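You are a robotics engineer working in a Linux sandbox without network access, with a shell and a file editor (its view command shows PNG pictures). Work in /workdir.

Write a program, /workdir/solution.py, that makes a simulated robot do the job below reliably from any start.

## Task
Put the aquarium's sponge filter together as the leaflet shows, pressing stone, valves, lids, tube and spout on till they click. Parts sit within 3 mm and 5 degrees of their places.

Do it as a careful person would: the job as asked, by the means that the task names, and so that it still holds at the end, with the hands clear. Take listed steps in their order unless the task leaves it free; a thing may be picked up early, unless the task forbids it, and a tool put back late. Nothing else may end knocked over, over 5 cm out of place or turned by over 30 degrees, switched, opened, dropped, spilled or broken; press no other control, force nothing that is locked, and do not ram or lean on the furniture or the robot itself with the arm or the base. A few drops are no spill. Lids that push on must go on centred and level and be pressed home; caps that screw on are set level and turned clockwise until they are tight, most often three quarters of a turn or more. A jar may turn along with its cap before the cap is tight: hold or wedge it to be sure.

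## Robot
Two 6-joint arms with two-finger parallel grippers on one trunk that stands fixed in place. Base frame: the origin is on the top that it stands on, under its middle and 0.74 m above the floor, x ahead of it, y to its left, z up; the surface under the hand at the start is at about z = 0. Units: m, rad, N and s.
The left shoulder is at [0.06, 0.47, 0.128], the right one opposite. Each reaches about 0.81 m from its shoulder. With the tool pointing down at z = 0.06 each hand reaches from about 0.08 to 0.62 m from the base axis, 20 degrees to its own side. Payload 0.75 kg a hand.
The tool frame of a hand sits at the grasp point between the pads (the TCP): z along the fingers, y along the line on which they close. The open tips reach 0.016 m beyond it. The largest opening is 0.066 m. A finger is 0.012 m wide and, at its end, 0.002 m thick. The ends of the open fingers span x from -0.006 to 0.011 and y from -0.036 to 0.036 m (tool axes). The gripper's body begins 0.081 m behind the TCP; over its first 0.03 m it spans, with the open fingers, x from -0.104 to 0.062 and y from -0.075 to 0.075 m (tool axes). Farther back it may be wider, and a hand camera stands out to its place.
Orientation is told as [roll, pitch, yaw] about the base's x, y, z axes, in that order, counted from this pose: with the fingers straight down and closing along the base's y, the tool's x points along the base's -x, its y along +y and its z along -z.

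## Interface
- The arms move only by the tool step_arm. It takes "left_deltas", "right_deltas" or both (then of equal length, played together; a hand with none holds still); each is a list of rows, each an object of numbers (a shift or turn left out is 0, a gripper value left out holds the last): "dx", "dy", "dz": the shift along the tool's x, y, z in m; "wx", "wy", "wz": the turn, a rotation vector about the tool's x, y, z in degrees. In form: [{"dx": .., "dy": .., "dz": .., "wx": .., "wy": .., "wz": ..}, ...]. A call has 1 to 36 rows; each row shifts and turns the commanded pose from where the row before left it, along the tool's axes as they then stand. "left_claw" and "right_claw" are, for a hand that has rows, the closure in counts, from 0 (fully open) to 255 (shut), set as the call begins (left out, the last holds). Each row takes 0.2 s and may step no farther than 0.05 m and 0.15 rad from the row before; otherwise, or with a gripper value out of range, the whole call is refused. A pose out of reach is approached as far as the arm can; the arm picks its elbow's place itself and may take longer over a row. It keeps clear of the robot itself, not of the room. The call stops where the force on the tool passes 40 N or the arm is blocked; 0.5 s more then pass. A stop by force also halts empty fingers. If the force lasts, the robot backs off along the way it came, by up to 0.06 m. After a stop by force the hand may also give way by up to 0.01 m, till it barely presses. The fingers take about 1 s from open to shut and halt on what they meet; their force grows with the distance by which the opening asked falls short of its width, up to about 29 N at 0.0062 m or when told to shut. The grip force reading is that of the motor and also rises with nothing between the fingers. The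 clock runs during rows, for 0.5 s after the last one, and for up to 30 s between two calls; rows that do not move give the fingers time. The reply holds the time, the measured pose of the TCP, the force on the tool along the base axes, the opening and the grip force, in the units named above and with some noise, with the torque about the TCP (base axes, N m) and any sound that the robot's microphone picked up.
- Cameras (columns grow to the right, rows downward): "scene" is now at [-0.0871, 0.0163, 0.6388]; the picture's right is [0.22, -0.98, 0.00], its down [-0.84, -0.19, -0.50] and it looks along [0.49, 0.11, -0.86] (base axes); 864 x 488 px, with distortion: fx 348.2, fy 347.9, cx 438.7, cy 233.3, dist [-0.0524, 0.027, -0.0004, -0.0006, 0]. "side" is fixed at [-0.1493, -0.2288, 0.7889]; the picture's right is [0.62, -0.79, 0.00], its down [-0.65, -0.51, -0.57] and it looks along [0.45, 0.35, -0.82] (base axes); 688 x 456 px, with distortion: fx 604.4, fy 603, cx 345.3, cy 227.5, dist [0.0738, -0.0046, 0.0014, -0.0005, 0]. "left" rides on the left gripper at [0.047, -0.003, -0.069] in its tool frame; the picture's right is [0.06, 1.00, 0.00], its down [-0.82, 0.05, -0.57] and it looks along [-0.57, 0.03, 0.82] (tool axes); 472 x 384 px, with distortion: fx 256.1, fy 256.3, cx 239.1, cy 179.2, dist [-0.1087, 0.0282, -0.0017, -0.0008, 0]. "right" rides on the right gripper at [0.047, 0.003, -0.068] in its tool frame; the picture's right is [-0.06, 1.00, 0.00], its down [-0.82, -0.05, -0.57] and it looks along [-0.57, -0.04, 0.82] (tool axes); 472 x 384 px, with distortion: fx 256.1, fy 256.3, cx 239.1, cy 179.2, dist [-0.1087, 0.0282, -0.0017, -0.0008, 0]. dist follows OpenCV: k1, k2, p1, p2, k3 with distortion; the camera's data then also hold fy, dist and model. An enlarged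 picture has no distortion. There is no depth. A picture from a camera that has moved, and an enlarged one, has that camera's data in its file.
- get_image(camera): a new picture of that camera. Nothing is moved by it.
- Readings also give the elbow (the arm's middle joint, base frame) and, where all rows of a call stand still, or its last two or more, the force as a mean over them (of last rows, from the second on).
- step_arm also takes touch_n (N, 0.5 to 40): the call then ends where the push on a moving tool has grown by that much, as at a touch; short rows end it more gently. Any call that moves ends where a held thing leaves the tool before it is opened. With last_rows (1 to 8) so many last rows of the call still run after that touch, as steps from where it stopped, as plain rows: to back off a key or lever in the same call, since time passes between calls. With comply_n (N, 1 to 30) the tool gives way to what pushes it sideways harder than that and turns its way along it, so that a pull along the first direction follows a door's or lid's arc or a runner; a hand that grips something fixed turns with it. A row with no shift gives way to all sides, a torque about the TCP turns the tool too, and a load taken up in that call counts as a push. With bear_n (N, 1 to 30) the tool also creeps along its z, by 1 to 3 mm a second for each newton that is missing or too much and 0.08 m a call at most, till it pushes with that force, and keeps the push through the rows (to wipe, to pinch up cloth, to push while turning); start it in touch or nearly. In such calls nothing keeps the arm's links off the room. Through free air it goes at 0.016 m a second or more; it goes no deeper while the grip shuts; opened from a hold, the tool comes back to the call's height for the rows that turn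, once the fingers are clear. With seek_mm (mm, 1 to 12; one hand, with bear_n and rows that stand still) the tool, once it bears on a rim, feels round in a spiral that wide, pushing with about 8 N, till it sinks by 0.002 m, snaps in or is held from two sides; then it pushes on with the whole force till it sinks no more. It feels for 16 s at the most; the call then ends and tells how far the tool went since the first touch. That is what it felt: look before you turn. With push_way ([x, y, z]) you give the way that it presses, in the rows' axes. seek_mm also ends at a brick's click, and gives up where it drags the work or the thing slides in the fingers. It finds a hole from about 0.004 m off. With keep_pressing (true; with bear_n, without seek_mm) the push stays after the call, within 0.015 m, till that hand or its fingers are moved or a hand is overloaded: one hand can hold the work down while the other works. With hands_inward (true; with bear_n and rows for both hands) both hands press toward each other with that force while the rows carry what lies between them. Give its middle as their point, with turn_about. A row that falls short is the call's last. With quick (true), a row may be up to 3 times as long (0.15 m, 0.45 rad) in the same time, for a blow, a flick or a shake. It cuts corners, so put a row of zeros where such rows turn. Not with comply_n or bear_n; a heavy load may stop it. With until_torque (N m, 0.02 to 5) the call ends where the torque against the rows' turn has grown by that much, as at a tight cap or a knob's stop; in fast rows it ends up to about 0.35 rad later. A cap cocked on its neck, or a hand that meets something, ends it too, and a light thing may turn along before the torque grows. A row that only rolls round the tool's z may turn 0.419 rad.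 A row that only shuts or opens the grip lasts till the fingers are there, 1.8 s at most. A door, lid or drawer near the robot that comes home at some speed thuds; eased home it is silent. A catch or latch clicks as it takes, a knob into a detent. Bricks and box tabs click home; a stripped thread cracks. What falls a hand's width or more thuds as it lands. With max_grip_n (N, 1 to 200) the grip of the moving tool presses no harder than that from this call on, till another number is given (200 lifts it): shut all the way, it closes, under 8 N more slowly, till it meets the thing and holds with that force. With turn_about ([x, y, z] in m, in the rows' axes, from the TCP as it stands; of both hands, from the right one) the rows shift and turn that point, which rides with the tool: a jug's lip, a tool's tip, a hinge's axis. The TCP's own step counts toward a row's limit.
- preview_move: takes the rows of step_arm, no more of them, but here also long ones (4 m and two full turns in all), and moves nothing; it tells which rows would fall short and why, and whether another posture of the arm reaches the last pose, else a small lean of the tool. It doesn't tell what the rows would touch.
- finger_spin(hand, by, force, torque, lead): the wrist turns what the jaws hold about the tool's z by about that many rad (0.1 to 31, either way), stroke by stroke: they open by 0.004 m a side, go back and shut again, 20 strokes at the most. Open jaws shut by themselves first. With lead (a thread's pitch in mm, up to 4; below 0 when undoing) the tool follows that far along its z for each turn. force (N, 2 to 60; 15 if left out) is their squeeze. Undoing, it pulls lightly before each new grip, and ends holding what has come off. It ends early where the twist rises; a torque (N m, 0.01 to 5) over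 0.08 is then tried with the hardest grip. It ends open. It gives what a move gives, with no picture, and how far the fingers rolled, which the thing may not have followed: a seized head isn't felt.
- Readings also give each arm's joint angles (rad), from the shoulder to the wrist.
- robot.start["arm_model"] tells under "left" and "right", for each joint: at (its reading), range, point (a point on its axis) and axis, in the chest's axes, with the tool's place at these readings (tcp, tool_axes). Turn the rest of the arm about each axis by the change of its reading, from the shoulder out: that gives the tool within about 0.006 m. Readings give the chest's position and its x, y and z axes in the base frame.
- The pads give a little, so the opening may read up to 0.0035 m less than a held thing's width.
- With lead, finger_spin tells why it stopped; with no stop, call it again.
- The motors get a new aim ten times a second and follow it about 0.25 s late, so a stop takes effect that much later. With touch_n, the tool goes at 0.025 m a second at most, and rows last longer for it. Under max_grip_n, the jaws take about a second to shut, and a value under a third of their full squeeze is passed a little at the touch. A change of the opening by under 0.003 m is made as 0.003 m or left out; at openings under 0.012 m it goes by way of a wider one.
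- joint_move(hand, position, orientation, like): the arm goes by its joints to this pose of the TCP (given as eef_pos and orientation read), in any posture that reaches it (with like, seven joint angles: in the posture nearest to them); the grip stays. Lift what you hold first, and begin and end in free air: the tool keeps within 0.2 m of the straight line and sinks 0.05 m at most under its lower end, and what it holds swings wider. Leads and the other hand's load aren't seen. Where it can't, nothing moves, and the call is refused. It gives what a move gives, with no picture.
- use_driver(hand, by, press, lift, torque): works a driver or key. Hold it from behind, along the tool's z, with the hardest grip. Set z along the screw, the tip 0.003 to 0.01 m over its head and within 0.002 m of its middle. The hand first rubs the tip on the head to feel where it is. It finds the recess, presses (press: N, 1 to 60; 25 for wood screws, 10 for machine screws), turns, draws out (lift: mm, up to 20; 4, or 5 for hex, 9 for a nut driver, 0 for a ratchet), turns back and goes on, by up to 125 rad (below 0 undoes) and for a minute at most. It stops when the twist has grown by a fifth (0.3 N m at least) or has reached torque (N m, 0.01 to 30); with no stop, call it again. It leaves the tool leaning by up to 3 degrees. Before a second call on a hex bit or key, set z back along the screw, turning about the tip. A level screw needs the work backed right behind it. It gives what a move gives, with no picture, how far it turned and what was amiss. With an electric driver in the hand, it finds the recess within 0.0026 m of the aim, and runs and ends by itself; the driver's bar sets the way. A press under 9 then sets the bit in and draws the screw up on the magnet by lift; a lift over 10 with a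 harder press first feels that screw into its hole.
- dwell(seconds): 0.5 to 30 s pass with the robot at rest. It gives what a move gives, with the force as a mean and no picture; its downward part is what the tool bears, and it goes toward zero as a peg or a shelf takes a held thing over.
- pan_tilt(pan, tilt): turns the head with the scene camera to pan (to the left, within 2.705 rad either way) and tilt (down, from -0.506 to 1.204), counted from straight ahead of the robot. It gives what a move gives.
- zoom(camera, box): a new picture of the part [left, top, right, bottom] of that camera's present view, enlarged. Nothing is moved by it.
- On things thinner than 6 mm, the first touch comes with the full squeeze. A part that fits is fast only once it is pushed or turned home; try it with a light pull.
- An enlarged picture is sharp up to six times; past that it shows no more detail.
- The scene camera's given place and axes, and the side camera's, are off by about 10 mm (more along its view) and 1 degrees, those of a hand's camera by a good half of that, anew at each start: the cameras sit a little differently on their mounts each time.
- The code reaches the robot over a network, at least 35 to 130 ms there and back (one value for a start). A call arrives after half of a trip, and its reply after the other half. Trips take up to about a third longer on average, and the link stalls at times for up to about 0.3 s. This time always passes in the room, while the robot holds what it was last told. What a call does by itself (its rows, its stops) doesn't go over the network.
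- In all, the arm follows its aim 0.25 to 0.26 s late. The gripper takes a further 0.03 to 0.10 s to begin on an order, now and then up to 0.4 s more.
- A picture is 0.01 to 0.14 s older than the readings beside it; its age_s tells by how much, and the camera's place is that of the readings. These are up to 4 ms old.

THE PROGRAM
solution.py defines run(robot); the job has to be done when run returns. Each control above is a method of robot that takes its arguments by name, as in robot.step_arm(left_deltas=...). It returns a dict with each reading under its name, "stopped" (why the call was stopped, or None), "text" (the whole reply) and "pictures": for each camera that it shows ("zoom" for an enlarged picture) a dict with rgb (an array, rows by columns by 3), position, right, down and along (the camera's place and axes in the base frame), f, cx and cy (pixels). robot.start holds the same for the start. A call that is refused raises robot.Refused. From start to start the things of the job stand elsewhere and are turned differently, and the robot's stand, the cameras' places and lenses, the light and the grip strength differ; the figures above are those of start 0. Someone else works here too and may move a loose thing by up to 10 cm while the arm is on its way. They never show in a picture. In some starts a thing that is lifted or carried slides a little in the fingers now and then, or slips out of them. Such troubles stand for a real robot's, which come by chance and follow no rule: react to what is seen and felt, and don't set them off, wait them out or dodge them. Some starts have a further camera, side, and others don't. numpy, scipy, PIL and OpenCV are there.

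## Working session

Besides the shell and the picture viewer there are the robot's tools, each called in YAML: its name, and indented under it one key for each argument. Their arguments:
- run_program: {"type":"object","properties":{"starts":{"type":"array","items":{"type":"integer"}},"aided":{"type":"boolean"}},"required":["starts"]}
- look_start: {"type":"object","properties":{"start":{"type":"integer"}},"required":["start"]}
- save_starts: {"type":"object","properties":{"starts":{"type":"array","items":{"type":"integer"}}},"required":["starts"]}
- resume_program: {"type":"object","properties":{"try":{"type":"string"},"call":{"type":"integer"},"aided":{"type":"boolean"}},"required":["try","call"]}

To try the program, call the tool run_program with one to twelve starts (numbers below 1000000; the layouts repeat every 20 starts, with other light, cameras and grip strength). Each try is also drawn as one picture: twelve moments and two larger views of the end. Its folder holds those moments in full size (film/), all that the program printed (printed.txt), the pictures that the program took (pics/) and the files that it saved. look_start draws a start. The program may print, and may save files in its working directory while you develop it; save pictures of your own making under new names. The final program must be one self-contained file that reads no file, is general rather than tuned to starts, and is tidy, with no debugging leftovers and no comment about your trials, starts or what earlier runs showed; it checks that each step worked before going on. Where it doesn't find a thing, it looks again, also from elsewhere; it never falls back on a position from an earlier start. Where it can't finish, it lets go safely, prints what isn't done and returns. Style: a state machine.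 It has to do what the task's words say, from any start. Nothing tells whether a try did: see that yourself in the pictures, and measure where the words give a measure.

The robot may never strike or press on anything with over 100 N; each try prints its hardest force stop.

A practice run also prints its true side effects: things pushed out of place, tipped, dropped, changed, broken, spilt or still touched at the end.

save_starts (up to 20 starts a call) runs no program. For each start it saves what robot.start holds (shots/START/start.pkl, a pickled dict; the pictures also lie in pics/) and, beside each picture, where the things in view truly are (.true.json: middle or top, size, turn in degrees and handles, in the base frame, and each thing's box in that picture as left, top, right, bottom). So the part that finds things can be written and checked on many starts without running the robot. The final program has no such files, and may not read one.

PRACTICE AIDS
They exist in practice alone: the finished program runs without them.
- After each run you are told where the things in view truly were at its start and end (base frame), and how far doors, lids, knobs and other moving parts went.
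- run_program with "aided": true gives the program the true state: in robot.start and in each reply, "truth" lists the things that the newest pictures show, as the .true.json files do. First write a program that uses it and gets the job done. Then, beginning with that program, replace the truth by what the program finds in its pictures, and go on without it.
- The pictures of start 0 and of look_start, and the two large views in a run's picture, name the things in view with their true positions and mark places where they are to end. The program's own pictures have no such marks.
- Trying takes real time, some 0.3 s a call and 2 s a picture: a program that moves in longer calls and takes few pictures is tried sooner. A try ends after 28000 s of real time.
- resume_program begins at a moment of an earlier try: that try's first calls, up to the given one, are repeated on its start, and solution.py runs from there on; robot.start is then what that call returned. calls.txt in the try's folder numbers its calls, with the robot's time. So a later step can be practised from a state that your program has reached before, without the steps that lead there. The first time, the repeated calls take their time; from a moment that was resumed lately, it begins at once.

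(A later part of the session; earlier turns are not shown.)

View /workdir/runs/026_start112/film.png

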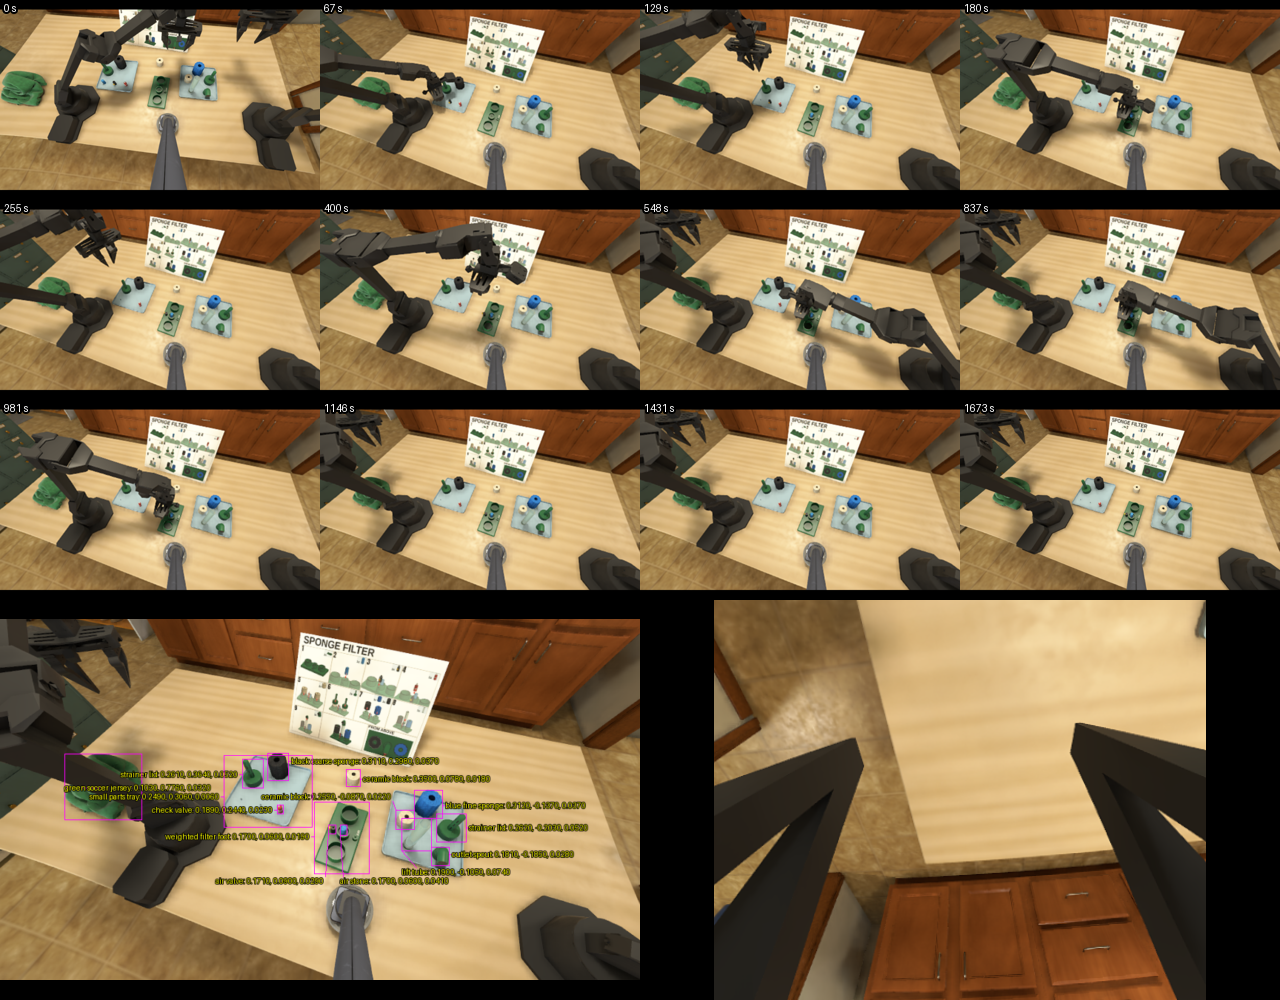

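```bash
cd /workdir; ls; ls src dev; wc -l src/*; cat src/62_finder.py
```

```text
bak
dev
pics
runs
shots
solution.py
src
start0
dev:
aid.py
an1.py
an2.py
an3.py
an4.py
an5.py
base.py
bench.py
build.py
calib.py
calib2.py
calib3.py
calib4.py
calview.py
close.py
common.py
drift2.py
drops.py
e10.py
e11.py
e5.py
e6.py
e7.py
e8.py
e9.py
exp_drop.py
fallen.py
fit_finger.py
fit_foot.py
fit_parts.py
geom.py
ident.py
ident2.py
io_.py
kin0.py
leaf.py
logw.py
models.py
mont.py
moves.py
near.py
obsview.py
ov.sh
paints.py
plan0.py
plot.py
refind.py
replan.py
shapefit.py
shove.py
squash.py
steps.py
stiff.py
stiff2.py
sub.py
sup.py
surv.py
trace.py
verdict.py

src:
10_geometry.py
20_shape.py
25_parts.py
26_kinds.py
30_picture.py
40_chart.py
50_arm.py
55_hand.py
60_terrain.py
62_finder.py
65_plan.py
70_worker.py
90_job.py
   122 src/10_geometry.py
   176 src/20_shape.py
   151 src/25_parts.py
   126 src/26_kinds.py
   311 src/30_picture.py
   175 src/40_chart.py
   196 src/50_arm.py
   204 src/55_hand.py
    89 src/60_terrain.py
   134 src/62_finder.py
   222 src/65_plan.py
   359 src/70_worker.py
   234 src/90_job.py
  2499 total


# ---------------------------------------------------------------------------
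# Finding things in a picture of the table
# ---------------------------------------------------------------------------

class Finder:
    """Checks the chart against a picture, and searches it for what the chart lacks: all over, or
    in a close view only about its `focus`."""

    PITCH = 70 * MM
    LOOSE = scatter((12, 12, 0.5), (0.3, 0.3, 8))
    FALLEN = scatter((12, 12, 3), 8)
    PROPPED = np.array([30, 55, 125]) * DEG   # tilts of a part that leans on something
    MISFIT = scatter((1, 1, 6), (2, 2, 12))   # how a part that is not home may sit on its seat

    def __init__(self, chart, picture, focus=None):
        self.chart, self.picture, self.focus = chart, picture, focus

    def verify(self, things):
        """Strike off those of the things that are plainly no longer where the chart has them."""
        for thing in things:
            if thing.known and self.chart.exposure(thing, self.picture) > 0.6:
                if not self.chart.observe(thing, self.picture, scatter((2, 2, 0.2), (0.2, 0.2, 2)), stale=True):
                    thing.lose()

    def complete(self, things):
        for thing in things:
            if not thing.known:
                self.find(thing)

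    def on_seat(self, step, foot):
        """Whether the step's lost part turns out to sit on its seat."""
        part = step.part
        part.put(raised(step.seat, step.travel / 2), 2 * self.MISFIT, foot)
        fit = self.chart.match(part, self.picture)
        if foot.known and fit.support > 0.6 and fit.pose[2, 3] > step.place(foot)[2, 3] - 6 * MM:
            self.chart.absorb(part, self.picture, fit)
        else:
            part.lose()
        return part.known

    def unexplained(self):
        """A mask of the pixels that no charted thing accounts for."""
        mask = np.ones(self.picture.size[::-1], np.uint8)
        solids = [(thing.kind.shape, thing.pose, 0) for thing in self.chart.known]
        for shape, pose, _ in solids + self.picture.source.own_blockers():
            for lump in shape.lumps:
                pixels = self.picture.project(carry(pose, lump))[0]
                cv2.fillConvexPoly(mask, cv2.convexHull(pixels.round().astype(np.int32)), 0)
        return cv2.erode(mask, np.ones((3, 3), np.uint8))

    def spots(self, kind):
        """Places in view about which such a thing may stand."""
        if self.focus is not None:
            return [self.focus * (1, 1, 0)]
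        ahead = np.arange(*((0.36, 0.65) if kind is LEAFLET else (0.03, 0.60)), self.PITCH)
        spots = np.array(list(itertools.product(ahead, np.arange(-0.42, 0.65, self.PITCH), [0.0])))
        return spots[self.picture.contains(self.picture.project(spots + kind.middle[2] * UP)[0])]

    def matches(self, kind, shape, stances):
        """(score, pose) wherever the shape's edges and paints match what is still unexplained."""
        picture = self.picture
        shrink = max(2, round(kind.grain * picture.focal / (1.2 * picture.eye[2])))
        free = self.unexplained()[::shrink, ::shrink]
        edges, paints = picture.edge_maps(shrink), picture.paint_maps()[:, ::shrink, ::shrink]
        maps = np.where(free, edges, 0.3), np.where(free, paints, 0.5)
        painted = paints[[np.bincount(np.r_[shape.paints, PALE]).argmax()]] * free
        for spot in self.spots(kind):
            pixel, depth = picture.project(spot + carry(stances[0], kind.middle)[2] * UP)
            cell = shrink * depth / picture.focal
            radius = int(0.62 * self.PITCH / cell) + 1
            area = shift_scores(painted, np.array([0]), pixel[None] / shrink, radius).sum() * cell ** 2
            if area < 0.2 * min(kind.radius, self.PITCH) ** 2 and kind is not LEAFLET:
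                continue
            for pose in (frame(spot) @ stance for stance in stances):
                middle = carry(pose, kind.middle)
                for score, shift in best_shifts(shape, pose, picture, (), maps, shrink, radius, 2):
                    moved = picture.on_level(picture.project(middle)[0] + shift, middle[2])
                    yield score, frame(moved - middle) @ pose

    def grounded(self, kind, pose, terrain):
        """The pose moved along the line of sight till it rests on what is under it; or None
        where that place is taken."""
        middle = carry(pose, kind.middle)
        level = terrain.floor(middle[None])[0]
        height = level + carry(kind.resting(pose[:3, :3]), kind.middle)[2]
        place = self.picture.on_level(self.picture.project(middle)[0], height)
        room = 17 * MM if stands(pose) else height + 5 * MM
        taken = level > 0 if kind is TRAY else terrain.height(place, 0.3 * kind.radius) > room
        return None if taken else frame(place - middle) @ pose

    def fits(self, thing, stances, spread, terrain, count):
        """The convincing fits of the thing, starting from the best few matches of the stances."""
        kind, picture, chart = thing.kind, self.picture, self.chart
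        shape, guesses, fits = chart.outfit(thing), [], []
        for _, pose in sorted(self.matches(kind, shape, stances), key=lambda match: -match[0])[:50 * count]:
            pose = self.grounded(kind, pose, terrain) if len(guesses) < count else None
            if pose is not None and all(kind.distance(pose, other) > 5 * kind.grain for other in guesses):
                guesses.append(pose)
        for pose in guesses:
            thing.put(pose, spread)
            if chart.exposure(thing, picture) > 0.5:
                fits.append(refine(shape, pose, pose, chart.expectation(thing, picture)[1], picture,
                                   chart.blockers(thing, picture), np.geomspace(kind.grain / MM, 0.4, 6)))
        thing.lose()
        return [fit for fit in fits if self.convincing(thing, fit)]

    def convincing(self, thing, fit):
        if self.focus is not None:
            return fit.credible and fit.support > 0.52
        doubts = sum(np.linalg.norm(carry(fit.pose, thing.kind.middle) - place) < 15 * MM for place in thing.doubts)
        return fit.credible and fit.tint > 0.5 and fit.support > 0.52 + 0.1 * doubts

    def find(self, thing):
        """Search for the thing standing; failing a clear match, lying and leaning too."""
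        kind, terrain = thing.kind, Terrain(self.chart.known)
        self.picture.pose = self.picture.source.camera
        close = self.focus is not None
        fits = self.fits(thing, [kind.resting(thing.pose[:3, :3])], self.FALLEN, terrain, 2) if close else []
        fits += self.fits(thing, kind.stances(), self.LOOSE, terrain, 8)
        thorough = close or thing.doubts
        if kind.lying and (thorough or not any(fit.support > 0.62 or not thing.handled for fit in fits)):
            fits += self.fits(thing, kind.tumbles(kind.lying.tilts), self.FALLEN, terrain, 16)
            fits += self.fits(thing, kind.stances(), self.FALLEN, terrain, 4)
            if thorough or not any(fit.support > 0.72 for fit in fits):
                fits += self.fits(thing, kind.tumbles(self.PROPPED), self.FALLEN, terrain, 12)
        for fit in sorted(fits, key=lambda fit: -fit.merit - 0.15 * fit.worst_tint)[:1]:
            pose = upright(fit.pose[:3, 3], yaw_of(fit.pose)) if stands(fit.pose) else fit.pose
            pose = self.grounded(kind, pose, terrain)
            if pose is not None:
                thing.put(pose, self.LOOSE if stands(pose) else self.FALLEN)
                if not self.chart.observe(thing, self.picture):
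                    thing.lose()
```

```bash
cd /workdir; cat src/30_picture.py
```

```text
# ---------------------------------------------------------------------------
# Pictures, and fitting a shape's edges to them
# ---------------------------------------------------------------------------

class Picture:
    """An undistorted picture and the pose of its camera."""

    BINS = 8
    CHANNELS = np.array([[0.3, 0.4, 0.3], [1.0, -1.0, 0.0], [0.35, 0.35, -0.7]], np.float32)

    def __init__(self, data, source=None):
        self.source = source
        self.rgb = np.ascontiguousarray(data["rgb"])
        self.size = np.array(self.rgb.shape[1::-1])
        self.focal = float(data["f"])
        self.centre = np.array([data["cx"], data["cy"]], float)
        axes = np.array([data["right"], data["down"], data["along"]], float).T
        self.pose = frame(data["position"], Rotation.from_matrix(axes).as_matrix())
        self.features = cv2.transform(self.rgb.astype(np.float32), self.CHANNELS)
        self._cache = {}

    @property
    def eye(self):
        return self.pose[:3, 3]

    def project(self, points):
        """Pixels and depths of the points."""
        local = (np.asarray(points, float) - self.eye) @ self.pose[:3, :3]
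        depth = np.maximum(local[..., 2], 1e-3)
        return self.centre + self.focal * local[..., :2] / depth[..., None], depth

    def rays(self, pixels):
        flat = (np.asarray(pixels, float) - self.centre) / self.focal
        return unit(np.concatenate([flat, np.ones_like(flat[..., :1])], axis=-1) @ self.pose[:3, :3].T)

    def on_level(self, pixels, height):
        rays = self.rays(pixels)
        return self.eye + rays * ((height - self.eye[2]) / rays[..., 2:])

    def contains(self, pixels, margin=3):
        return ((pixels >= margin) & (pixels <= self.size - 1 - margin)).all(axis=-1)

    def smoothed(self, blur):
        """The blurred colour channels, and the slope that the grain alone gives them."""
        if ("smooth", blur) not in self._cache:
            smooth = cv2.GaussianBlur(self.features, (0, 0), blur)
            slope = np.linalg.norm(smooth[::3, 2::3] - smooth[::3, :-2:3], axis=2) / 2
            self._cache["smooth", blur] = smooth, np.percentile(slope, 40) + 0.15 / blur
        return self._cache["smooth", blur]

    def shades(self, points):
        """How bright the points appear."""
        columns, rows = np.clip(self.project(points)[0].round(), 0, self.size - 1).astype(int).T
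        return self.smoothed(2.0)[0][rows, columns, 0]

    def edge_maps(self, shrink):
        """For each direction of the normal, how much of an edge lies near each (coarse) pixel."""
        if ("edges", shrink) not in self._cache:
            smooth, grain = self.smoothed(1.0 if shrink < 3 else 2.0)
            gx = cv2.Sobel(smooth, cv2.CV_32F, 1, 0, scale=0.125)
            gy = cv2.Sobel(smooth, cv2.CV_32F, 0, 1, scale=0.125)
            xx, xy, yy = (gx * gx).sum(2), (gx * gy).sum(2), (gy * gy).sum(2)
            heading = 0.5 * np.arctan2(2 * xy, xx - yy)
            strength = (xx + yy) / (xx + yy + (5 * grain) ** 2)
            maps = []
            for index in range(self.BINS):
                fine = strength * np.cos(heading - np.float32(index * np.pi / self.BINS)) ** 8
                fine = cv2.blur(cv2.dilate(fine, np.ones((shrink | 1,) * 2, np.uint8)), (shrink | 1,) * 2)
                maps.append(fine[::shrink, ::shrink].astype(np.float16))
            self._cache["edges", shrink] = np.array(maps)
        return self._cache["edges", shrink]

    def paint_maps(self):
        """For each paint, how much each pixel looks like it."""
        if "paints" not in self._cache:
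            rgb = cv2.GaussianBlur(self.rgb, (0, 0), 1.0).astype(np.float32)
            red, green, blue = np.moveaxis(rgb, 2, 0) / (rgb.sum(axis=2) + 15)
            light = rgb.max(axis=2) / np.percentile(rgb[::8, ::8].max(axis=2), 90)
            hues = np.clip([(green - np.maximum(red, blue) - 0.02) / 0.04,
                            (blue - red - 0.06) / 0.06, (red - green - 0.11) / 0.05], 0, 1)
            plain, dark = 1 - hues.max(axis=0), np.clip((0.42 - light) / 0.12, 0, 1)
            pale = (1 - hues[1:].max(axis=0)) * (1 - dark)
            self._cache["paints"] = np.array([*hues, plain * dark, pale], np.float16)
        return self._cache["paints"]

    def edge_peaks(self, pixels, normals, reach, blur):
        """Offsets (pixels) and strengths (0 to 1) of the edges met along each normal."""
        smooth, grain = self.smoothed(blur)
        pitch = blur / 2
        steps = np.arange(-int(reach / pitch) - 3, int(reach / pitch) + 4) * pitch
        tangents = normals[:, ::-1] * [-1, 1]
        profile = 0
        for aside in (-1.5, 0, 1.5):
            spots = (pixels + aside * tangents)[:, None] + steps[:, None] * normals[:, None]
            profile = profile + cv2.remap(smooth, spots.astype(np.float32), None, cv2.INTER_LINEAR,
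                                          borderMode=cv2.BORDER_REPLICATE)
        slope = np.linalg.norm(profile[:, 2:] - profile[:, :-2], axis=2) / (6 * pitch)
        before, middle, after = slope[:, :-2], slope[:, 1:-1], slope[:, 2:]
        bend = np.minimum(before - 2 * middle + after, -1e-6)
        offsets = steps[2:-2] + pitch * np.clip(0.5 * (before - after) / bend, -0.5, 0.5)
        peak = (middle > before) & (middle >= after)
        return offsets, peak * middle ** 2 / (middle ** 2 + (4 * grain) ** 2)


class EdgeSamples:
    """The visible edge points of a posed shape in one picture."""

    def __init__(self, shape, pose, picture, blockers=()):
        own_eye = carry(inverse(pose), picture.eye)
        points, tangents = shape.outline(own_eye)
        world = carry(pose, points)
        pixels, depth = picture.project(world)
        keep = picture.contains(pixels) & (depth > 0.015)
        keep[keep] = ~shape.hides(own_eye, points[keep])
        keep[keep] = ~blocked(blockers, picture.eye, world[keep])
        ahead = picture.project(world + 1e-4 * tangents @ pose[:3, :3].T)[0] - pixels
        keep &= np.linalg.norm(ahead, axis=1) > 1.5e-5 * picture.focal / depth
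        self.picture = picture
        self.world, self.pixels, self.depth = world[keep], pixels[keep], depth[keep]
        self.normals = unit(ahead[keep])[:, ::-1] * [-1, 1]
        self.scale = picture.focal / self.depth
        lean = -((self.pixels - picture.centre) * self.normals).sum(axis=1) / picture.focal
        self.push = np.c_[self.normals, lean] @ picture.pose[:3, :3].T
        self.jacobian = np.c_[self.push, np.cross(self.world - pose[:3, 3], self.push)]

    def __len__(self):
        return len(self.pixels)

    @property
    def layers(self):
        """Which of the picture's edge maps belongs to each point."""
        headings = np.arctan2(self.normals[:, 1], self.normals[:, 0])
        return np.round(headings / np.pi * Picture.BINS).astype(int) % Picture.BINS

    def peaks(self, reach):
        """Edges near each point: offsets (metres at the point's depth) and strengths."""
        span = reach * np.median(self.scale)
        blur = 1.0 if span < 10 else 2.0
        offsets, strengths = self.picture.edge_peaks(self.pixels, self.normals, span, blur)
        best = np.argsort(-strengths, axis=1)[:, :5]
        return (np.take_along_axis(offsets, best, 1) / self.scale[:, None],
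                np.take_along_axis(strengths, best, 1))


def painted_pixels(shape, pose, picture, blockers=()):
    """The paints and pixels of the shape's visible specks."""
    world = carry(pose, shape.specks)
    pixels = picture.project(world)[0]
    keep = picture.contains(pixels) & ~shape.hides(carry(inverse(pose), picture.eye), shape.specks)
    keep[keep] = ~blocked(blockers, picture.eye, world[keep])
    return shape.paints[keep], pixels[keep]


def tints(shape, pose, picture, blockers=()):
    """The share of the shape's visible faces that has the right colour: in all, and for its worst paint."""
    paints, pixels = painted_pixels(shape, pose, picture, blockers)
    columns, rows = pixels.round().astype(int).T
    right = picture.paint_maps()[paints, rows, columns].astype(float)
    return (right.mean(), min(right[paints == paint].mean() for paint in set(paints))) if len(paints) else (1.0, 0.0)


def blocked(blockers, eye, points):
    """Which points are hidden by any of the (shape, pose, margin) blockers."""
    hidden = np.zeros(len(points), bool)
    for shape, pose, margin in blockers:
        back = inverse(pose)
        hidden |= shape.hides(carry(back, eye), carry(back, points), margin)
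    return hidden


class Fit:
    """A pose, its covariance, and the shares of its edges and of its paint that a picture bears out."""

    def __init__(self, pose, covariance, support=0.0, count=0, surprise=0.0):
        self.pose, self.covariance = pose, covariance
        self.support, self.count, self.surprise = support, count, surprise
        self.tint = self.worst_tint = 0.0

    @property
    def merit(self):
        return self.support + 0.3 * self.tint - self.surprise / (4.0 * max(self.count, 30))

    @property
    def credible(self):
        return self.count >= 20 and self.support > 0.42 and self.tint > 0.25 and self.surprise < 45


def match_edges(offsets, strengths, expected, width):
    """The most credible edge for each point: its offset and its weight."""
    credit = strengths * np.exp(-0.5 * ((offsets - expected[:, None]) / width[:, None]) ** 2)
    best = credit.argmax(axis=1)[:, None]
    return np.take_along_axis(offsets, best, 1)[:, 0], np.take_along_axis(credit, best, 1)[:, 0]


def refine(shape, pose, prior, spread, picture, blockers, widths):
    """Move the pose till the shape's edges lie on the picture's edges.

    `prior` and `spread` are the pose expected and its covariance; `widths` are the
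    distances (mm) over which edges attract, from pass to pass.
    """
    firmness = np.linalg.inv(spread)
    fit = Fit(pose, spread)
    for width in widths:
        samples = EdgeSamples(shape, pose, picture, blockers)
        if len(samples) < 4:
            return Fit(pose, spread)
        jacobian, ranges = samples.jacobian, np.maximum(width * MM, 0.8 / samples.scale)
        offsets, strengths = samples.peaks(3 * np.median(ranges))
        moved, step = twist_between(prior, pose), np.zeros(6)
        for _ in range(6):
            seen, credit = match_edges(offsets, strengths, jacobian @ step, ranges)
            weighted = jacobian.T * (credit / (2 * ranges) ** 2)
            information = weighted @ jacobian + firmness
            step = np.linalg.solve(information, weighted @ seen - firmness @ moved)
        pose = nudged(pose, step)
        moved = twist_between(prior, pose)
        fit = Fit(pose, np.linalg.inv(information), credit.mean() / shape.crisp, len(credit), moved @ firmness @ moved)
    fit.tint, fit.worst_tint = tints(shape, pose, picture, blockers)
    return fit


def shift_scores(maps, layers, pixels, radius):
    """The mean of maps[layer] at the pixels, for each shift within the radius."""
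    if not len(layers):
        return np.ones((2 * radius + 1,) * 2, np.float32)
    every = len(layers) // 200 + 1
    spots = np.round(pixels[::every]).astype(int)[:, :, None] + np.arange(-radius, radius + 1)
    columns, rows = (np.clip(spots[:, axis], 0, maps.shape[2 - axis] - 1) for axis in (0, 1))
    return maps[layers[::every, None, None], rows[:, :, None], columns[:, None, :]].mean(axis=0, dtype=np.float32)


def summits(scores, count, apart):
    """Rows and columns of the highest separate peaks."""
    peak = scores >= cv2.dilate(scores, np.ones((2 * apart + 1,) * 2, np.uint8))
    rows, columns = np.nonzero(peak & (scores > 0))
    order = np.argsort(-scores[rows, columns])[:count]
    return list(zip(rows[order], columns[order]))


def best_shifts(shape, pose, picture, blockers, maps, shrink, radius, count):
    """(score, shift in pixels) of the places nearby where the shape fits the edge and paint maps."""
    samples = EdgeSamples(shape, pose, picture, blockers)
    if len(samples) < 10:
        return []
    paints, pixels = painted_pixels(shape, pose, picture, blockers)
    scores = shift_scores(maps[0], samples.layers, samples.pixels / shrink, radius)
    scores *= 0.2 + shift_scores(maps[1], paints, pixels / shrink, radius)
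    return [(scores[row, column], (np.array([column, row]) - radius) * shrink)
            for row, column in summits(scores, count, 2)]


def slide(shape, poses, picture, blockers, reach, count=3, grain=1.0 * MM):
    """Swing each pose about the camera to where it matches the picture; the best few results."""
    results = []
    for pose in poses:
        pixel, depth = picture.project(carry(pose, shape.points.mean(axis=0)))
        shrink = int(np.clip(round(grain * picture.focal / depth), 1, 6))
        radius = int(np.clip(reach * picture.focal / depth / shrink, 2, 70))
        maps = picture.edge_maps(shrink), picture.paint_maps()[:, ::shrink, ::shrink]
        for score, shift in best_shifts(shape, pose, picture, blockers, maps, shrink, radius, count):
            swing = shortest_turn(picture.rays(pixel), picture.rays(pixel + shift))
            results.append((score, swung(pose, swing, picture.eye)))
    results.sort(key=lambda result: -result[0])
    return [pose for _, pose in results[:count]]


def trial_poses(shape, pose, spread, picture, limit=45):
    """Poses all over the spread that differ in how they look, rather than in where they appear."""
    samples, root = EdgeSamples(shape, pose, picture), np.linalg.cholesky(spread)
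    if len(samples) < 10:
        return [pose]
    moves, shifts = samples.jacobian @ root, samples.normals / samples.scale[:, None]
    moves -= shifts @ np.linalg.lstsq(shifts, moves, rcond=None)[0]
    ways = np.linalg.svd(moves, full_matrices=False)[2]
    strides = max(1.2 * MM, 2 / np.median(samples.scale)) / (np.percentile(np.abs(moves @ ways.T), 85, axis=0) + 1e-9)
    strides *= max(1, 0.25 / strides.min())
    while True:
        axes = [np.arange(-count, count + 1) * stride for stride, count in zip(strides, (2.4 / strides).astype(int))]
        grid = np.stack(np.meshgrid(*axes), axis=-1).reshape(-1, 6)
        grid = grid[np.linalg.norm(grid, axis=1) < 2.6]
        if len(grid) <= limit:
            return [nudged(pose, twist) for twist in grid @ ways @ root.T]
        strides *= 1.1


def candidates(shape, pose, spread, picture, blockers, count):
    """Poses within the spread that roughly match the picture."""
    middle = carry(pose, shape.points.mean(axis=0))
    sideways = np.array(across(unit(middle - picture.eye))) @ lever(middle - pose[:3, 3])[:3]
    reach = 3 * np.sqrt(np.linalg.eigvalsh(sideways @ spread @ sideways.T)[-1]) + 2 * MM
    trials = trial_poses(shape, pose, spread, picture, 6 * count)
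    return slide(shape, trials, picture, blockers, reach, min(2 * len(trials), count))


def locate(shape, prior, spread, picture, blockers):
    """The best fit of the shape within the spread about the prior pose. While the fit is poor,
    the search goes on round the best pose so far."""
    def polish(guesses, widths):
        fits = (refine(shape, guess, prior, spread, picture, blockers, widths) for guess in guesses)
        return max(fits, key=lambda fit: fit.merit)

    pose = prior
    for share, count in ((1.0, 7), (0.4, 12), (0.15, 12)):
        guesses = [pose] + candidates(shape, pose, share ** 2 * spread, picture, blockers, count)
        fit = polish([pose, polish(guesses, (1.6, 1.0, 0.7, 0.4)).pose], (0.3, 0.2, 0.2))
        pose = fit.pose
        if fit.support > 0.72:
            break
    return fit
```

```bash
cd /workdir; cat src/25_parts.py src/26_kinds.py src/40_chart.py
```

```text
# ---------------------------------------------------------------------------
# The filter's parts (millimetres; origin in the middle of the underside)
# ---------------------------------------------------------------------------

CUP_OFFSET = 54.0
BARB_OFFSET = -33.0


def foot_shape():
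    shape = Shape(2.5, GREEN)
    length, width, low, high, round_off = 85.8, 40.8, 1.25, 12.0, 3.95
    for level, side in itertools.product((low + round_off, high - round_off), (-1, 1)):
        shape.cylinder((-length, side * width, level), (length, side * width, level), round_off, ends=(0, 0))
        shape.cylinder((side * length, -width, level), (side * length, width, level), round_off, ends=(0, 0))
    core = np.array([length, width, (high - low) / 2 - round_off])
    shape.hull([np.multiply(corner, core + round_off * way) + (0, 0, (high + low) / 2)
                for corner in itertools.product((-1, 1), repeat=3) for way in np.eye(3)])
    for x in (-CUP_OFFSET, CUP_OFFSET):
        shape.post(high, 38, 24, 21.35, at=(x, 0))
        shape.circle((x, 0, high), 21.35)
    shape.post(high, 35.9, 17, 13.65)
    shape.post(high, 23.5, 13.65, ends=(0, 1), sides=False)
    shape.post(23.5, 34, 1.4)
    shape.post(high, 24, 6.95, at=(0, BARB_OFFSET))
    shape.post(24, 32, 2.5, at=(0, BARB_OFFSET), ends=(1, 0))
    return shape


def tray_shape():
    shape = Shape(5.0)
    for quarter in range(4):
        side = turn(quarter * np.pi / 2 * UP)
        for reach, level in ((100.0, 12), (97.3, 12), (100.0, 0)):
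            shape.line(side @ (-86, reach, level), side @ (86, reach, level))
        shape.hull([side @ (x, y, z) for x in (-97, 97) for y in (97.3, 100) for z in (0, 12)])
    return shape


def leaflet_shape():
    """The board leans back from its lower edge and faces -x."""
    def spot(left, up, behind=0):
        return turn((0, 30 * DEG, 0)) @ (behind, left, up)

    shape = Shape(10.0)
    for left, right, low, high in ((210, -210, 0, 300), (-58, -195, 13, 81)):
        corners = [spot(left, low), spot(right, low), spot(right, high), spot(left, high)]
        for start, end in zip(corners, corners[1:] + corners[:1]):
            shape.line(start, end)
    shape.spacing = 4 * MM
    for shape.paint, left, up, radius in ((BLACK, -85, 46, 18), (BLUE, -167, 46, 18), (GREEN, -126, 56, 22),
                                          (GREEN, 150, 212, 12), (PALE, -20, 50, 16), (PALE, 190, 40, 16)):
        shape.coat(spot(left, up, -0.2), spot(left, up, -0.1), radius)
    for low in range(0, 300, 25):
        shape.hull([spot(*corner) for corner in itertools.product((-210, 210), (low, low + 25), (0, 4))])
    return shape


def stone_shape():
    shape = Shape(1.0, BLUE)
    shape.post(0.9, 29.2, 7.5, ends=(1, 0))
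    shape.post(29.2, 30.1, 6.6, ends=(0, 1), sides=False)
    return shape


def air_valve_shape():
    shape = Shape(0.9, BLACK)
    shape.post(0, 25.5, 6.95)
    shape.post(25.5, 26.3, 5.95, ends=(0, 1), sides=False)
    shape.post(26.3, 32.5, 2.58, ends=(1, 0))
    shape.post(32.5, 34, 1.75, ends=(0, 1), sides=False)
    shape.cylinder((0, -6.8, 16.1), (0, -8.95, 16.1), 1.95, ends=(0, 0))
    shape.paint = PALE
    shape.cylinder((0, -8.95, 16.1), (0, -12, 16.1), 5)
    return shape


def check_valve_shape():
    shape = Shape(0.9, RED)
    shape.post(0.5, 27, 7)
    shape.post(27, 28.1, 6, ends=(0, 1), sides=False)
    shape.paint = PALE
    shape.post(11.9, 16.55, 7.3)
    shape.post(28.1, 35, 2.56, ends=(1, 0))
    shape.post(35, 37, 1.8, ends=(0, 1), sides=False)
    return shape


def ceramic_shape():
    shape = Shape(2.0)
    shape.post(1.45, 34.3, 20)
    shape.post(34.3, 36, 18.5, 5.85, ends=(0, 1), sides=False)
    return shape


def lid_shape():
    shape = Shape(2.0, GREEN)
    shape.post(0, 20.95, 27)
    shape.post(20.95, 23.2, 20, ends=(0, 0), sides=False)
    shape.post(23.2, 88, 8, ends=(1, 0))
    shape.post(88, 95, 5, ends=(0, 1), sides=False)
    return shape


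def sponge_shape(flutes, paint):
    shape = Shape(2.0, paint)
    shape.crisp = 0.75 if paint == BLACK else 0.85
    shape.post(0, 65, 23.3, 9.12, ends=(0, 0), sides=False)
    shape.post(2.1, 63, 24.9, 9.12, ends=(0, 0), sides=False)
    shape.barrel((0, 0, 2.1), (0, 0, 63), 26.87)
    shape.circle((0, 0, 2.1), 27.0, flutes=flutes, depth=2.1)
    shape.circle((0, 0, 65), 25.6, flutes=flutes, depth=2.1)
    shape.circle((0, 0, 65), 9.12, flutes=flutes, depth=0.68)
    return shape


def tube_shape():
    shape = Shape(2.0)
    shape.post(0, 139, 12.55, ends=(1, 0))
    shape.post(139, 140, 11.86, 10.45, ends=(0, 1), sides=False)
    shape.paint = GREEN
    shape.post(10.4, 16.6, 12.55, sides=False)
    return shape


def spout_shape():
    shape = Shape(1.5, GREEN)
    shape.post(0, 18.1, 15.45)
    shape.post(18.1, 25.75, 12.43, ends=(1, 0))
    shape.bend((0, -9.75, 25.75), np.array([0, 9.75, 0]), np.array([0, 0, 9.75]), 12.43)
    shape.cylinder((0, -9.75, 35.5), (0, -32.5, 35.5), 12.43, ends=(0, 1))
    return shape


def finger_shape(gap):
    """Both fingers in the tool's frame: the edges that the hand's camera sees, and their bulk."""
    shape = Shape(1.0)
    for side in (-1, 1):
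        def spot(x, y, z):
            return x, side * (gap / MM / 2 + y), z

        near, far, outer = spot(8.95, 0.1, 15.84), spot(-0.83, 0, 15.5), spot(8.95, 1.8, 15.84)
        back, inner = spot(13.6, 12.6, -8), spot(-13.84, 3.6, -20)
        for start, end in ((near, far), (near, outer), (outer, back), (far, inner)):
            shape.line(start, end)
        shape.hull([near, far, outer, spot(-0.83, 1.8, 15.5), spot(19.8, 27, -40), spot(19.8, 5.6, -40),
                    spot(-21.2, 5.6, -40), spot(-21.2, 27, -40)])
        shape.hull([spot(x, y, z) for x, z in ((17, -22), (25, -38), (25, -65), (-22, -65), (-15, -22))
                    for y in (4, 32)])
    return shape


class Pinch:
    """Where the pads meet a part, on its sides or on its ends, and how far apart (millimetres)."""

    def __init__(self, height, width, aside=0.0, endwise=False):
        self.point, self.width, self.endwise = np.array([0.0, aside, height]) * MM, width * MM, endwise


class Lying:
    """How a part may lie after a fall (degrees), and where it can be taken then (millimetres)."""

    def __init__(self, *pinches, length=None, tilts=(90,), rolls=(0,)):
        self.pinches = [Pinch(*pinch) for pinch in pinches]
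        self.pinches += [Pinch(length / 2, length, *pinches[0][2:], endwise=True)] if length else []
        self.tilts, self.rolls = np.multiply(tilts, DEG), np.multiply(rolls, DEG)
        self.tilt = self.tilts[0]


class Kind:
    """A sort of thing: its shape, and how it is held (millimetres, degrees)."""

    def __init__(self, name, shape, lying=None, hold=0.0, width=0.0, soft=False, period=0.0, facing=None,
                 ledge=0.0, straddle=0.0, peg=0.0, rough=0.12):
        self.name, self.shape, self.lying = name, shape, lying
        self.pinch = Pinch(hold, width)   # how it is taken when it stands
        self.width = width * MM
        self.soft = soft
        self.period = period * DEG      # turn after which it looks the same; 0 for a round thing
        self.facing = facing            # for a thing that has to point some way: the hand's best heading on it
        self.ledge = ledge * MM         # height at which the fingertips can press it home
        self.straddle = straddle * MM   # how far apart they stay there
        self.peg = peg * MM             # radius of the tray's peg on which it waits
        self.rough = rough              # by how much the shape may differ from the real thing
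        self.corners = np.vstack(shape.lumps)
        self.middle = (self.corners.min(axis=0) + self.corners.max(axis=0)) / 2
        self.extent = np.linalg.norm(self.corners - self.middle, axis=1).max()
        self.height = self.corners[:, 2].max()
        self.radius = np.linalg.norm(self.corners[:, :2], axis=1).max()
        self.grain = max(self.extent / 22, 1.5 * MM)   # how coarsely it can be searched for

    def resting(self, axes, spot=(0, 0, 0)):
        """The pose, turned so, in which it rests with its middle over the spot."""
        lowest = min(0.0, (self.corners @ axes[2]).min())
        return frame(np.subtract(spot, (*axes[:2] @ self.middle, lowest)), axes)

    def stances(self):
        """The poses in which it may stand at the origin."""
        if self is LEAFLET:
            return [upright((0, 0, 0), yaw) for yaw in np.arange(-30, 31, 5) * DEG]
        count = int(self.period * self.radius / (2.5 * self.grain)) + 1
        return [upright((0, 0, 0), index * self.period / count) for index in range(count)]

    def tumbles(self, tilts):
        """The poses in which it may lie or lean at the origin, with these tilts."""
        yaws = np.linspace(0, 2 * np.pi, int(2 * self.extent / self.grain), endpoint=False)
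        return [self.resting(turn(yaw * UP) @ turn((0, tilt, 0)) @ turn(roll * UP))
                for tilt, roll, yaw in itertools.product(tilts, self.lying.rolls, yaws)]

    def distance(self, pose, other):
        """How far its corners are apart in the two poses."""
        return np.abs(carry(pose, self.corners) - carry(other, self.corners)).max()


FOOT = Kind("foot", foot_shape(), period=360)
TRAY = Kind("tray", tray_shape(), period=90, rough=2)
LEAFLET = Kind("leaflet", leaflet_shape(), period=360, rough=6)
STONE = Kind("air stone", stone_shape(), Lying((19, 15), (10, 15), (25, 15), length=30),
             hold=20, width=14, ledge=30, peg=2)
AIR_VALVE = Kind("air valve", air_valve_shape(), Lying((17, 19, -2.5), (5, 14), length=34, rolls=range(0, 360, 60)),
                 hold=14, width=13, period=360, facing=90, ledge=25, peg=3)
CHECK_VALVE = Kind("check valve", check_valve_shape(), Lying((20, 14), (9, 14), length=37),
                   hold=14, width=13, ledge=27, peg=3)
CERAMIC = Kind("ceramic block", ceramic_shape(), Lying((22, 40), (12, 40), length=36),
               hold=34, width=39, ledge=36, straddle=20)
LID = Kind("strainer lid", lid_shape(), Lying((55, 16), (42, 16), (70, 16), (11, 54), tilts=(106, 92)),
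           hold=33, width=16, ledge=24)
SPONGE = dict(lying=Lying((44, 52), (32, 52)), hold=46, width=50, soft=True, ledge=65, straddle=28, rough=0.3)
BLACK_SPONGE = Kind("black sponge", sponge_shape(8, BLACK), period=45, **SPONGE)
BLUE_SPONGE = Kind("blue sponge", sponge_shape(12, BLUE), period=30, **SPONGE)
TUBE = Kind("lift tube", tube_shape(), Lying((105, 25), (80, 25), (55, 25), (30, 25), tilts=(90, 72, 108)),
            hold=102, width=24, ledge=118, peg=10)
SPOUT = Kind("spout", spout_shape(), Lying((24, 45, -10), length=48, rolls=(0, 180, 270)),
             hold=12, width=30, period=360, facing=-90, ledge=18, peg=12)


class Step:
    """One part of the leaflet and its place on the foot (millimetres).

    `rims` are the edges that it has to pass on its way down: for each, how high over its seat it
    would rest on it, and how far off it may be and still go by.
    """

    def __init__(self, kind, seat, rims, host=None, clicks=True):
        self.kind, self.host, self.clicks = kind, host, clicks
        self.seat, self.rims = frame(np.multiply(seat, MM)), np.multiply(rims, MM)
        self.depth, self.travel = self.rims[[0, -1], 0]
        self.forces = range(4, 33, 4) if clicks else (3, 6)   # newtons, to be tried in turn
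        self.part = None
        self.done = False

    def seated(self, part):
        """The pose on the foot of a part that is home, turned as it is."""
        return self.seat @ upright((0, 0, 0), yaw_of(part.relative))

    def place(self, foot):
        """Where the part is to end: on the part that bears it, if there is one."""
        pose = foot.pose @ self.seat
        if self.host and self.host.done:
            pose[:3, 3] = carry(self.host.part.pose, self.seat[:3, 3] - self.host.seat[:3, 3])
        return pose


def leaflet():
    """The steps in their order. Knob and outlet point along the foot's -y, as their own -y do."""
    stone = Step(STONE, (0, 0, 26), [(8, 0.65)])
    air_valve = Step(AIR_VALVE, (0, BARB_OFFSET, 24), [(9, 0.65)])
    check_valve = Step(CHECK_VALVE, (0, BARB_OFFSET, 50), [(8, 0.65)], air_valve)
    sides = (-CUP_OFFSET, CUP_OFFSET)
    ceramics = [Step(CERAMIC, (x, 0, 12), [(26, 1.2)], clicks=False) for x in sides]
    lids = [Step(LID, (x, 0, 30), [(18, 2.0), (8, 0.8)]) for x in sides]
    sponges = [Step(kind, (x, 0, 53), [(72, 1.6), (65, 1.5)], lid, clicks=False)
               for kind, x, lid in zip((BLACK_SPONGE, BLUE_SPONGE), sides, lids)]
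    tube = Step(TUBE, (0, 0, 26), [(30, 1.6), (10, 0.9)])
    spout = Step(SPOUT, (0, 0, 152), [(14, 0.8)], tube)
    return [stone, air_valve, check_valve, *ceramics, *lids, *sponges, tube, spout]


# ---------------------------------------------------------------------------
# The chart: one Kalman filter over the things' poses and the cameras' errors
# ---------------------------------------------------------------------------

class Chart:
    def __init__(self):
        self.covariance = np.zeros((0, 0))
        self.members = []
        self.things = []

    @property
    def known(self):
        return [thing for thing in self.things if thing.known]

    def enrol(self, member, spread):
        member.slot = slice(len(self.covariance), len(self.covariance) + 6)
        self.members.append(member)
        self.covariance = block_diag(self.covariance, spread)

    def forget(self, member, spread, keep=0.0):
        """Blend what is known of the member's six numbers into a fresh spread."""
        self.covariance[member.slot] *= keep
        self.covariance[:, member.slot] *= keep
        self.loosen(member, (1 - keep ** 2) * spread)

    def loosen(self, member, spread):
        self.covariance[member.slot, member.slot] += spread

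    def columns(self, member, block):
        out = np.zeros((6, len(self.covariance)))
        out[:, member.slot] = block
        return out

    def blockers(self, thing, picture):
        """The other solids that stand near the line of sight to the thing."""
        found = picture.source.own_blockers()
        aim = thing.middle - picture.eye
        for other in self.known:
            if other is not thing:
                toward = other.middle - picture.eye
                apart = np.arccos(np.clip(unit(aim) @ unit(toward), -1, 1))
                spans = thing.kind.extent / np.linalg.norm(aim) + other.kind.extent / np.linalg.norm(toward)
                if apart < 1.2 * spans:
                    joined = other.root is thing.root
                    found.append((other.kind.shape, other.pose, (-0.3 if joined else 0.5) * MM))
        return found

    def exposure(self, thing, picture):
        """The share of the thing's edges that the picture can show, things fixed to it aside."""
        whole = EdgeSamples(self.outfit(thing), thing.pose, picture)
        hidden = blocked(self.blockers(thing, picture), picture.eye, whole.world)
        inside = picture.contains(picture.project(thing.corners)[0]).mean()
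        return inside * (1 - hidden.mean()) if len(whole) else 0.0

    def outfit(self, thing):
        """The shape of the thing with all that is fixed to it."""
        shape = Shape()
        shape.join(thing.kind.shape, np.eye(4))
        for rider in self.things:
            if rider.carrier is thing:
                shape.join(rider.kind.shape, rider.relative)
        return shape

    def expectation(self, thing, picture):
        """How the errors move the thing in the picture, and the covariance that this gives."""
        origin = thing.pose[:3, 3]
        moves = thing.sensitivity(origin) - picture.source.sensitivity(origin)
        sight = thing.middle - picture.eye
        noise = scatter(thing.kind.rough, thing.kind.rough * MM / thing.kind.extent / DEG)
        noise[:3, :3] += np.outer(sight, sight) * 0.003 ** 2
        return moves, moves @ self.covariance @ moves.T + noise

    def match(self, thing, picture):
        """The best fit of the thing near where the chart has it."""
        picture.pose = picture.source.camera
        return locate(thing.shape, thing.pose, self.expectation(thing, picture)[1], picture,
                      self.blockers(thing, picture))

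    def absorb(self, thing, picture, fit):
        moves, spread = self.expectation(thing, picture)
        gain = np.linalg.solve(spread, moves @ self.covariance).T
        correction = gain @ twist_between(thing.pose, fit.pose)
        trust = np.interp(fit.support, (0.42, 0.55), (0.7, 1.0))
        self.covariance -= trust * gain @ (spread - fit.covariance) @ gain.T
        self.covariance = (self.covariance + self.covariance.T) / 2
        for member in self.members:
            member.correct(correction[member.slot])

    def observe(self, thing, picture, slack=None, stale=False):
        """Find the thing in the picture, if need be with so much more slack, and learn from it;
        from a `stale` view only if the thing has moved. Tells how well it matched: 0 if not at all."""
        fit = self.match(thing, picture)
        if slack is not None and (fit.support < 0.6 or fit.surprise > 20):
            before = self.covariance.copy()
            self.loosen(thing, slack)
            wider = self.match(thing, picture)
            if wider.credible and wider.merit > fit.merit + 0.04:
                fit, stale = wider, False
            else:
                self.covariance = before
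        if fit.credible and not stale:
            self.absorb(thing, picture, fit)
        return fit.support * fit.credible


class Drift:
    """An unknown small twist between a reading and the truth."""

    def __init__(self, chart, spread):
        self.twist, self.spread = np.zeros(6), spread
        chart.enrol(self, spread)

    def correct(self, twist):
        self.twist = self.twist + twist


class Thing:
    """A thing that lies loose (no carrier), sits in a hand or sits on the foot."""

    def __init__(self, chart, kind):
        self.chart, self.kind = chart, kind
        self.carrier, self.relative = None, np.eye(4)
        self.placed = self.handled = False
        self.pegs = {}     # of a tray: the peg on which each part waited
        self.doubts = []   # places where a hand looked for it in vain
        chart.enrol(self, scatter(1, 1))
        chart.things.append(self)

    def put(self, pose, spread, carrier=None):
        """Set the pose anew; pose and spread are told in the carrier's frame."""
        self.carrier, self.relative, self.placed = carrier, pose, True
        self.chart.forget(self, spread)

    def lose(self):
        self.carrier, self.placed = None, False

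    def correct(self, twist):
        self.relative = nudged(self.relative, twist)

    @property
    def known(self):
        return self.placed and getattr(self.carrier, "known", True)

    @property
    def pose(self):
        return self.carrier.pose @ self.relative if self.carrier else self.relative

    @property
    def shape(self):
        """Its shape, which is narrower where a soft thing is held."""
        if not (self.kind.soft and isinstance(self.carrier, Arm)):
            return self.kind.shape
        give, pinch = np.interp(self.carrier.gap / self.kind.width, (0.67, 0.98), (0.4, 0.0)), self.relative[1, :3]
        return Squashed(self.kind.shape, np.eye(3) - give * np.outer(pinch, pinch))

    @property
    def root(self):
        return self.carrier or self

    @property
    def middle(self):
        return carry(self.pose, self.kind.middle)

    @property
    def corners(self):
        return carry(self.pose, self.kind.corners)

    def sensitivity(self, point):
        """How the chart's errors move a frame that is fixed to the thing at this point."""
        own = lever(point - self.pose[:3, 3])
        if not self.carrier:
            return self.chart.columns(self, own)
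        return self.chart.columns(self, own @ both(self.carrier.pose[:3, :3])) + self.carrier.sensitivity(point)
```

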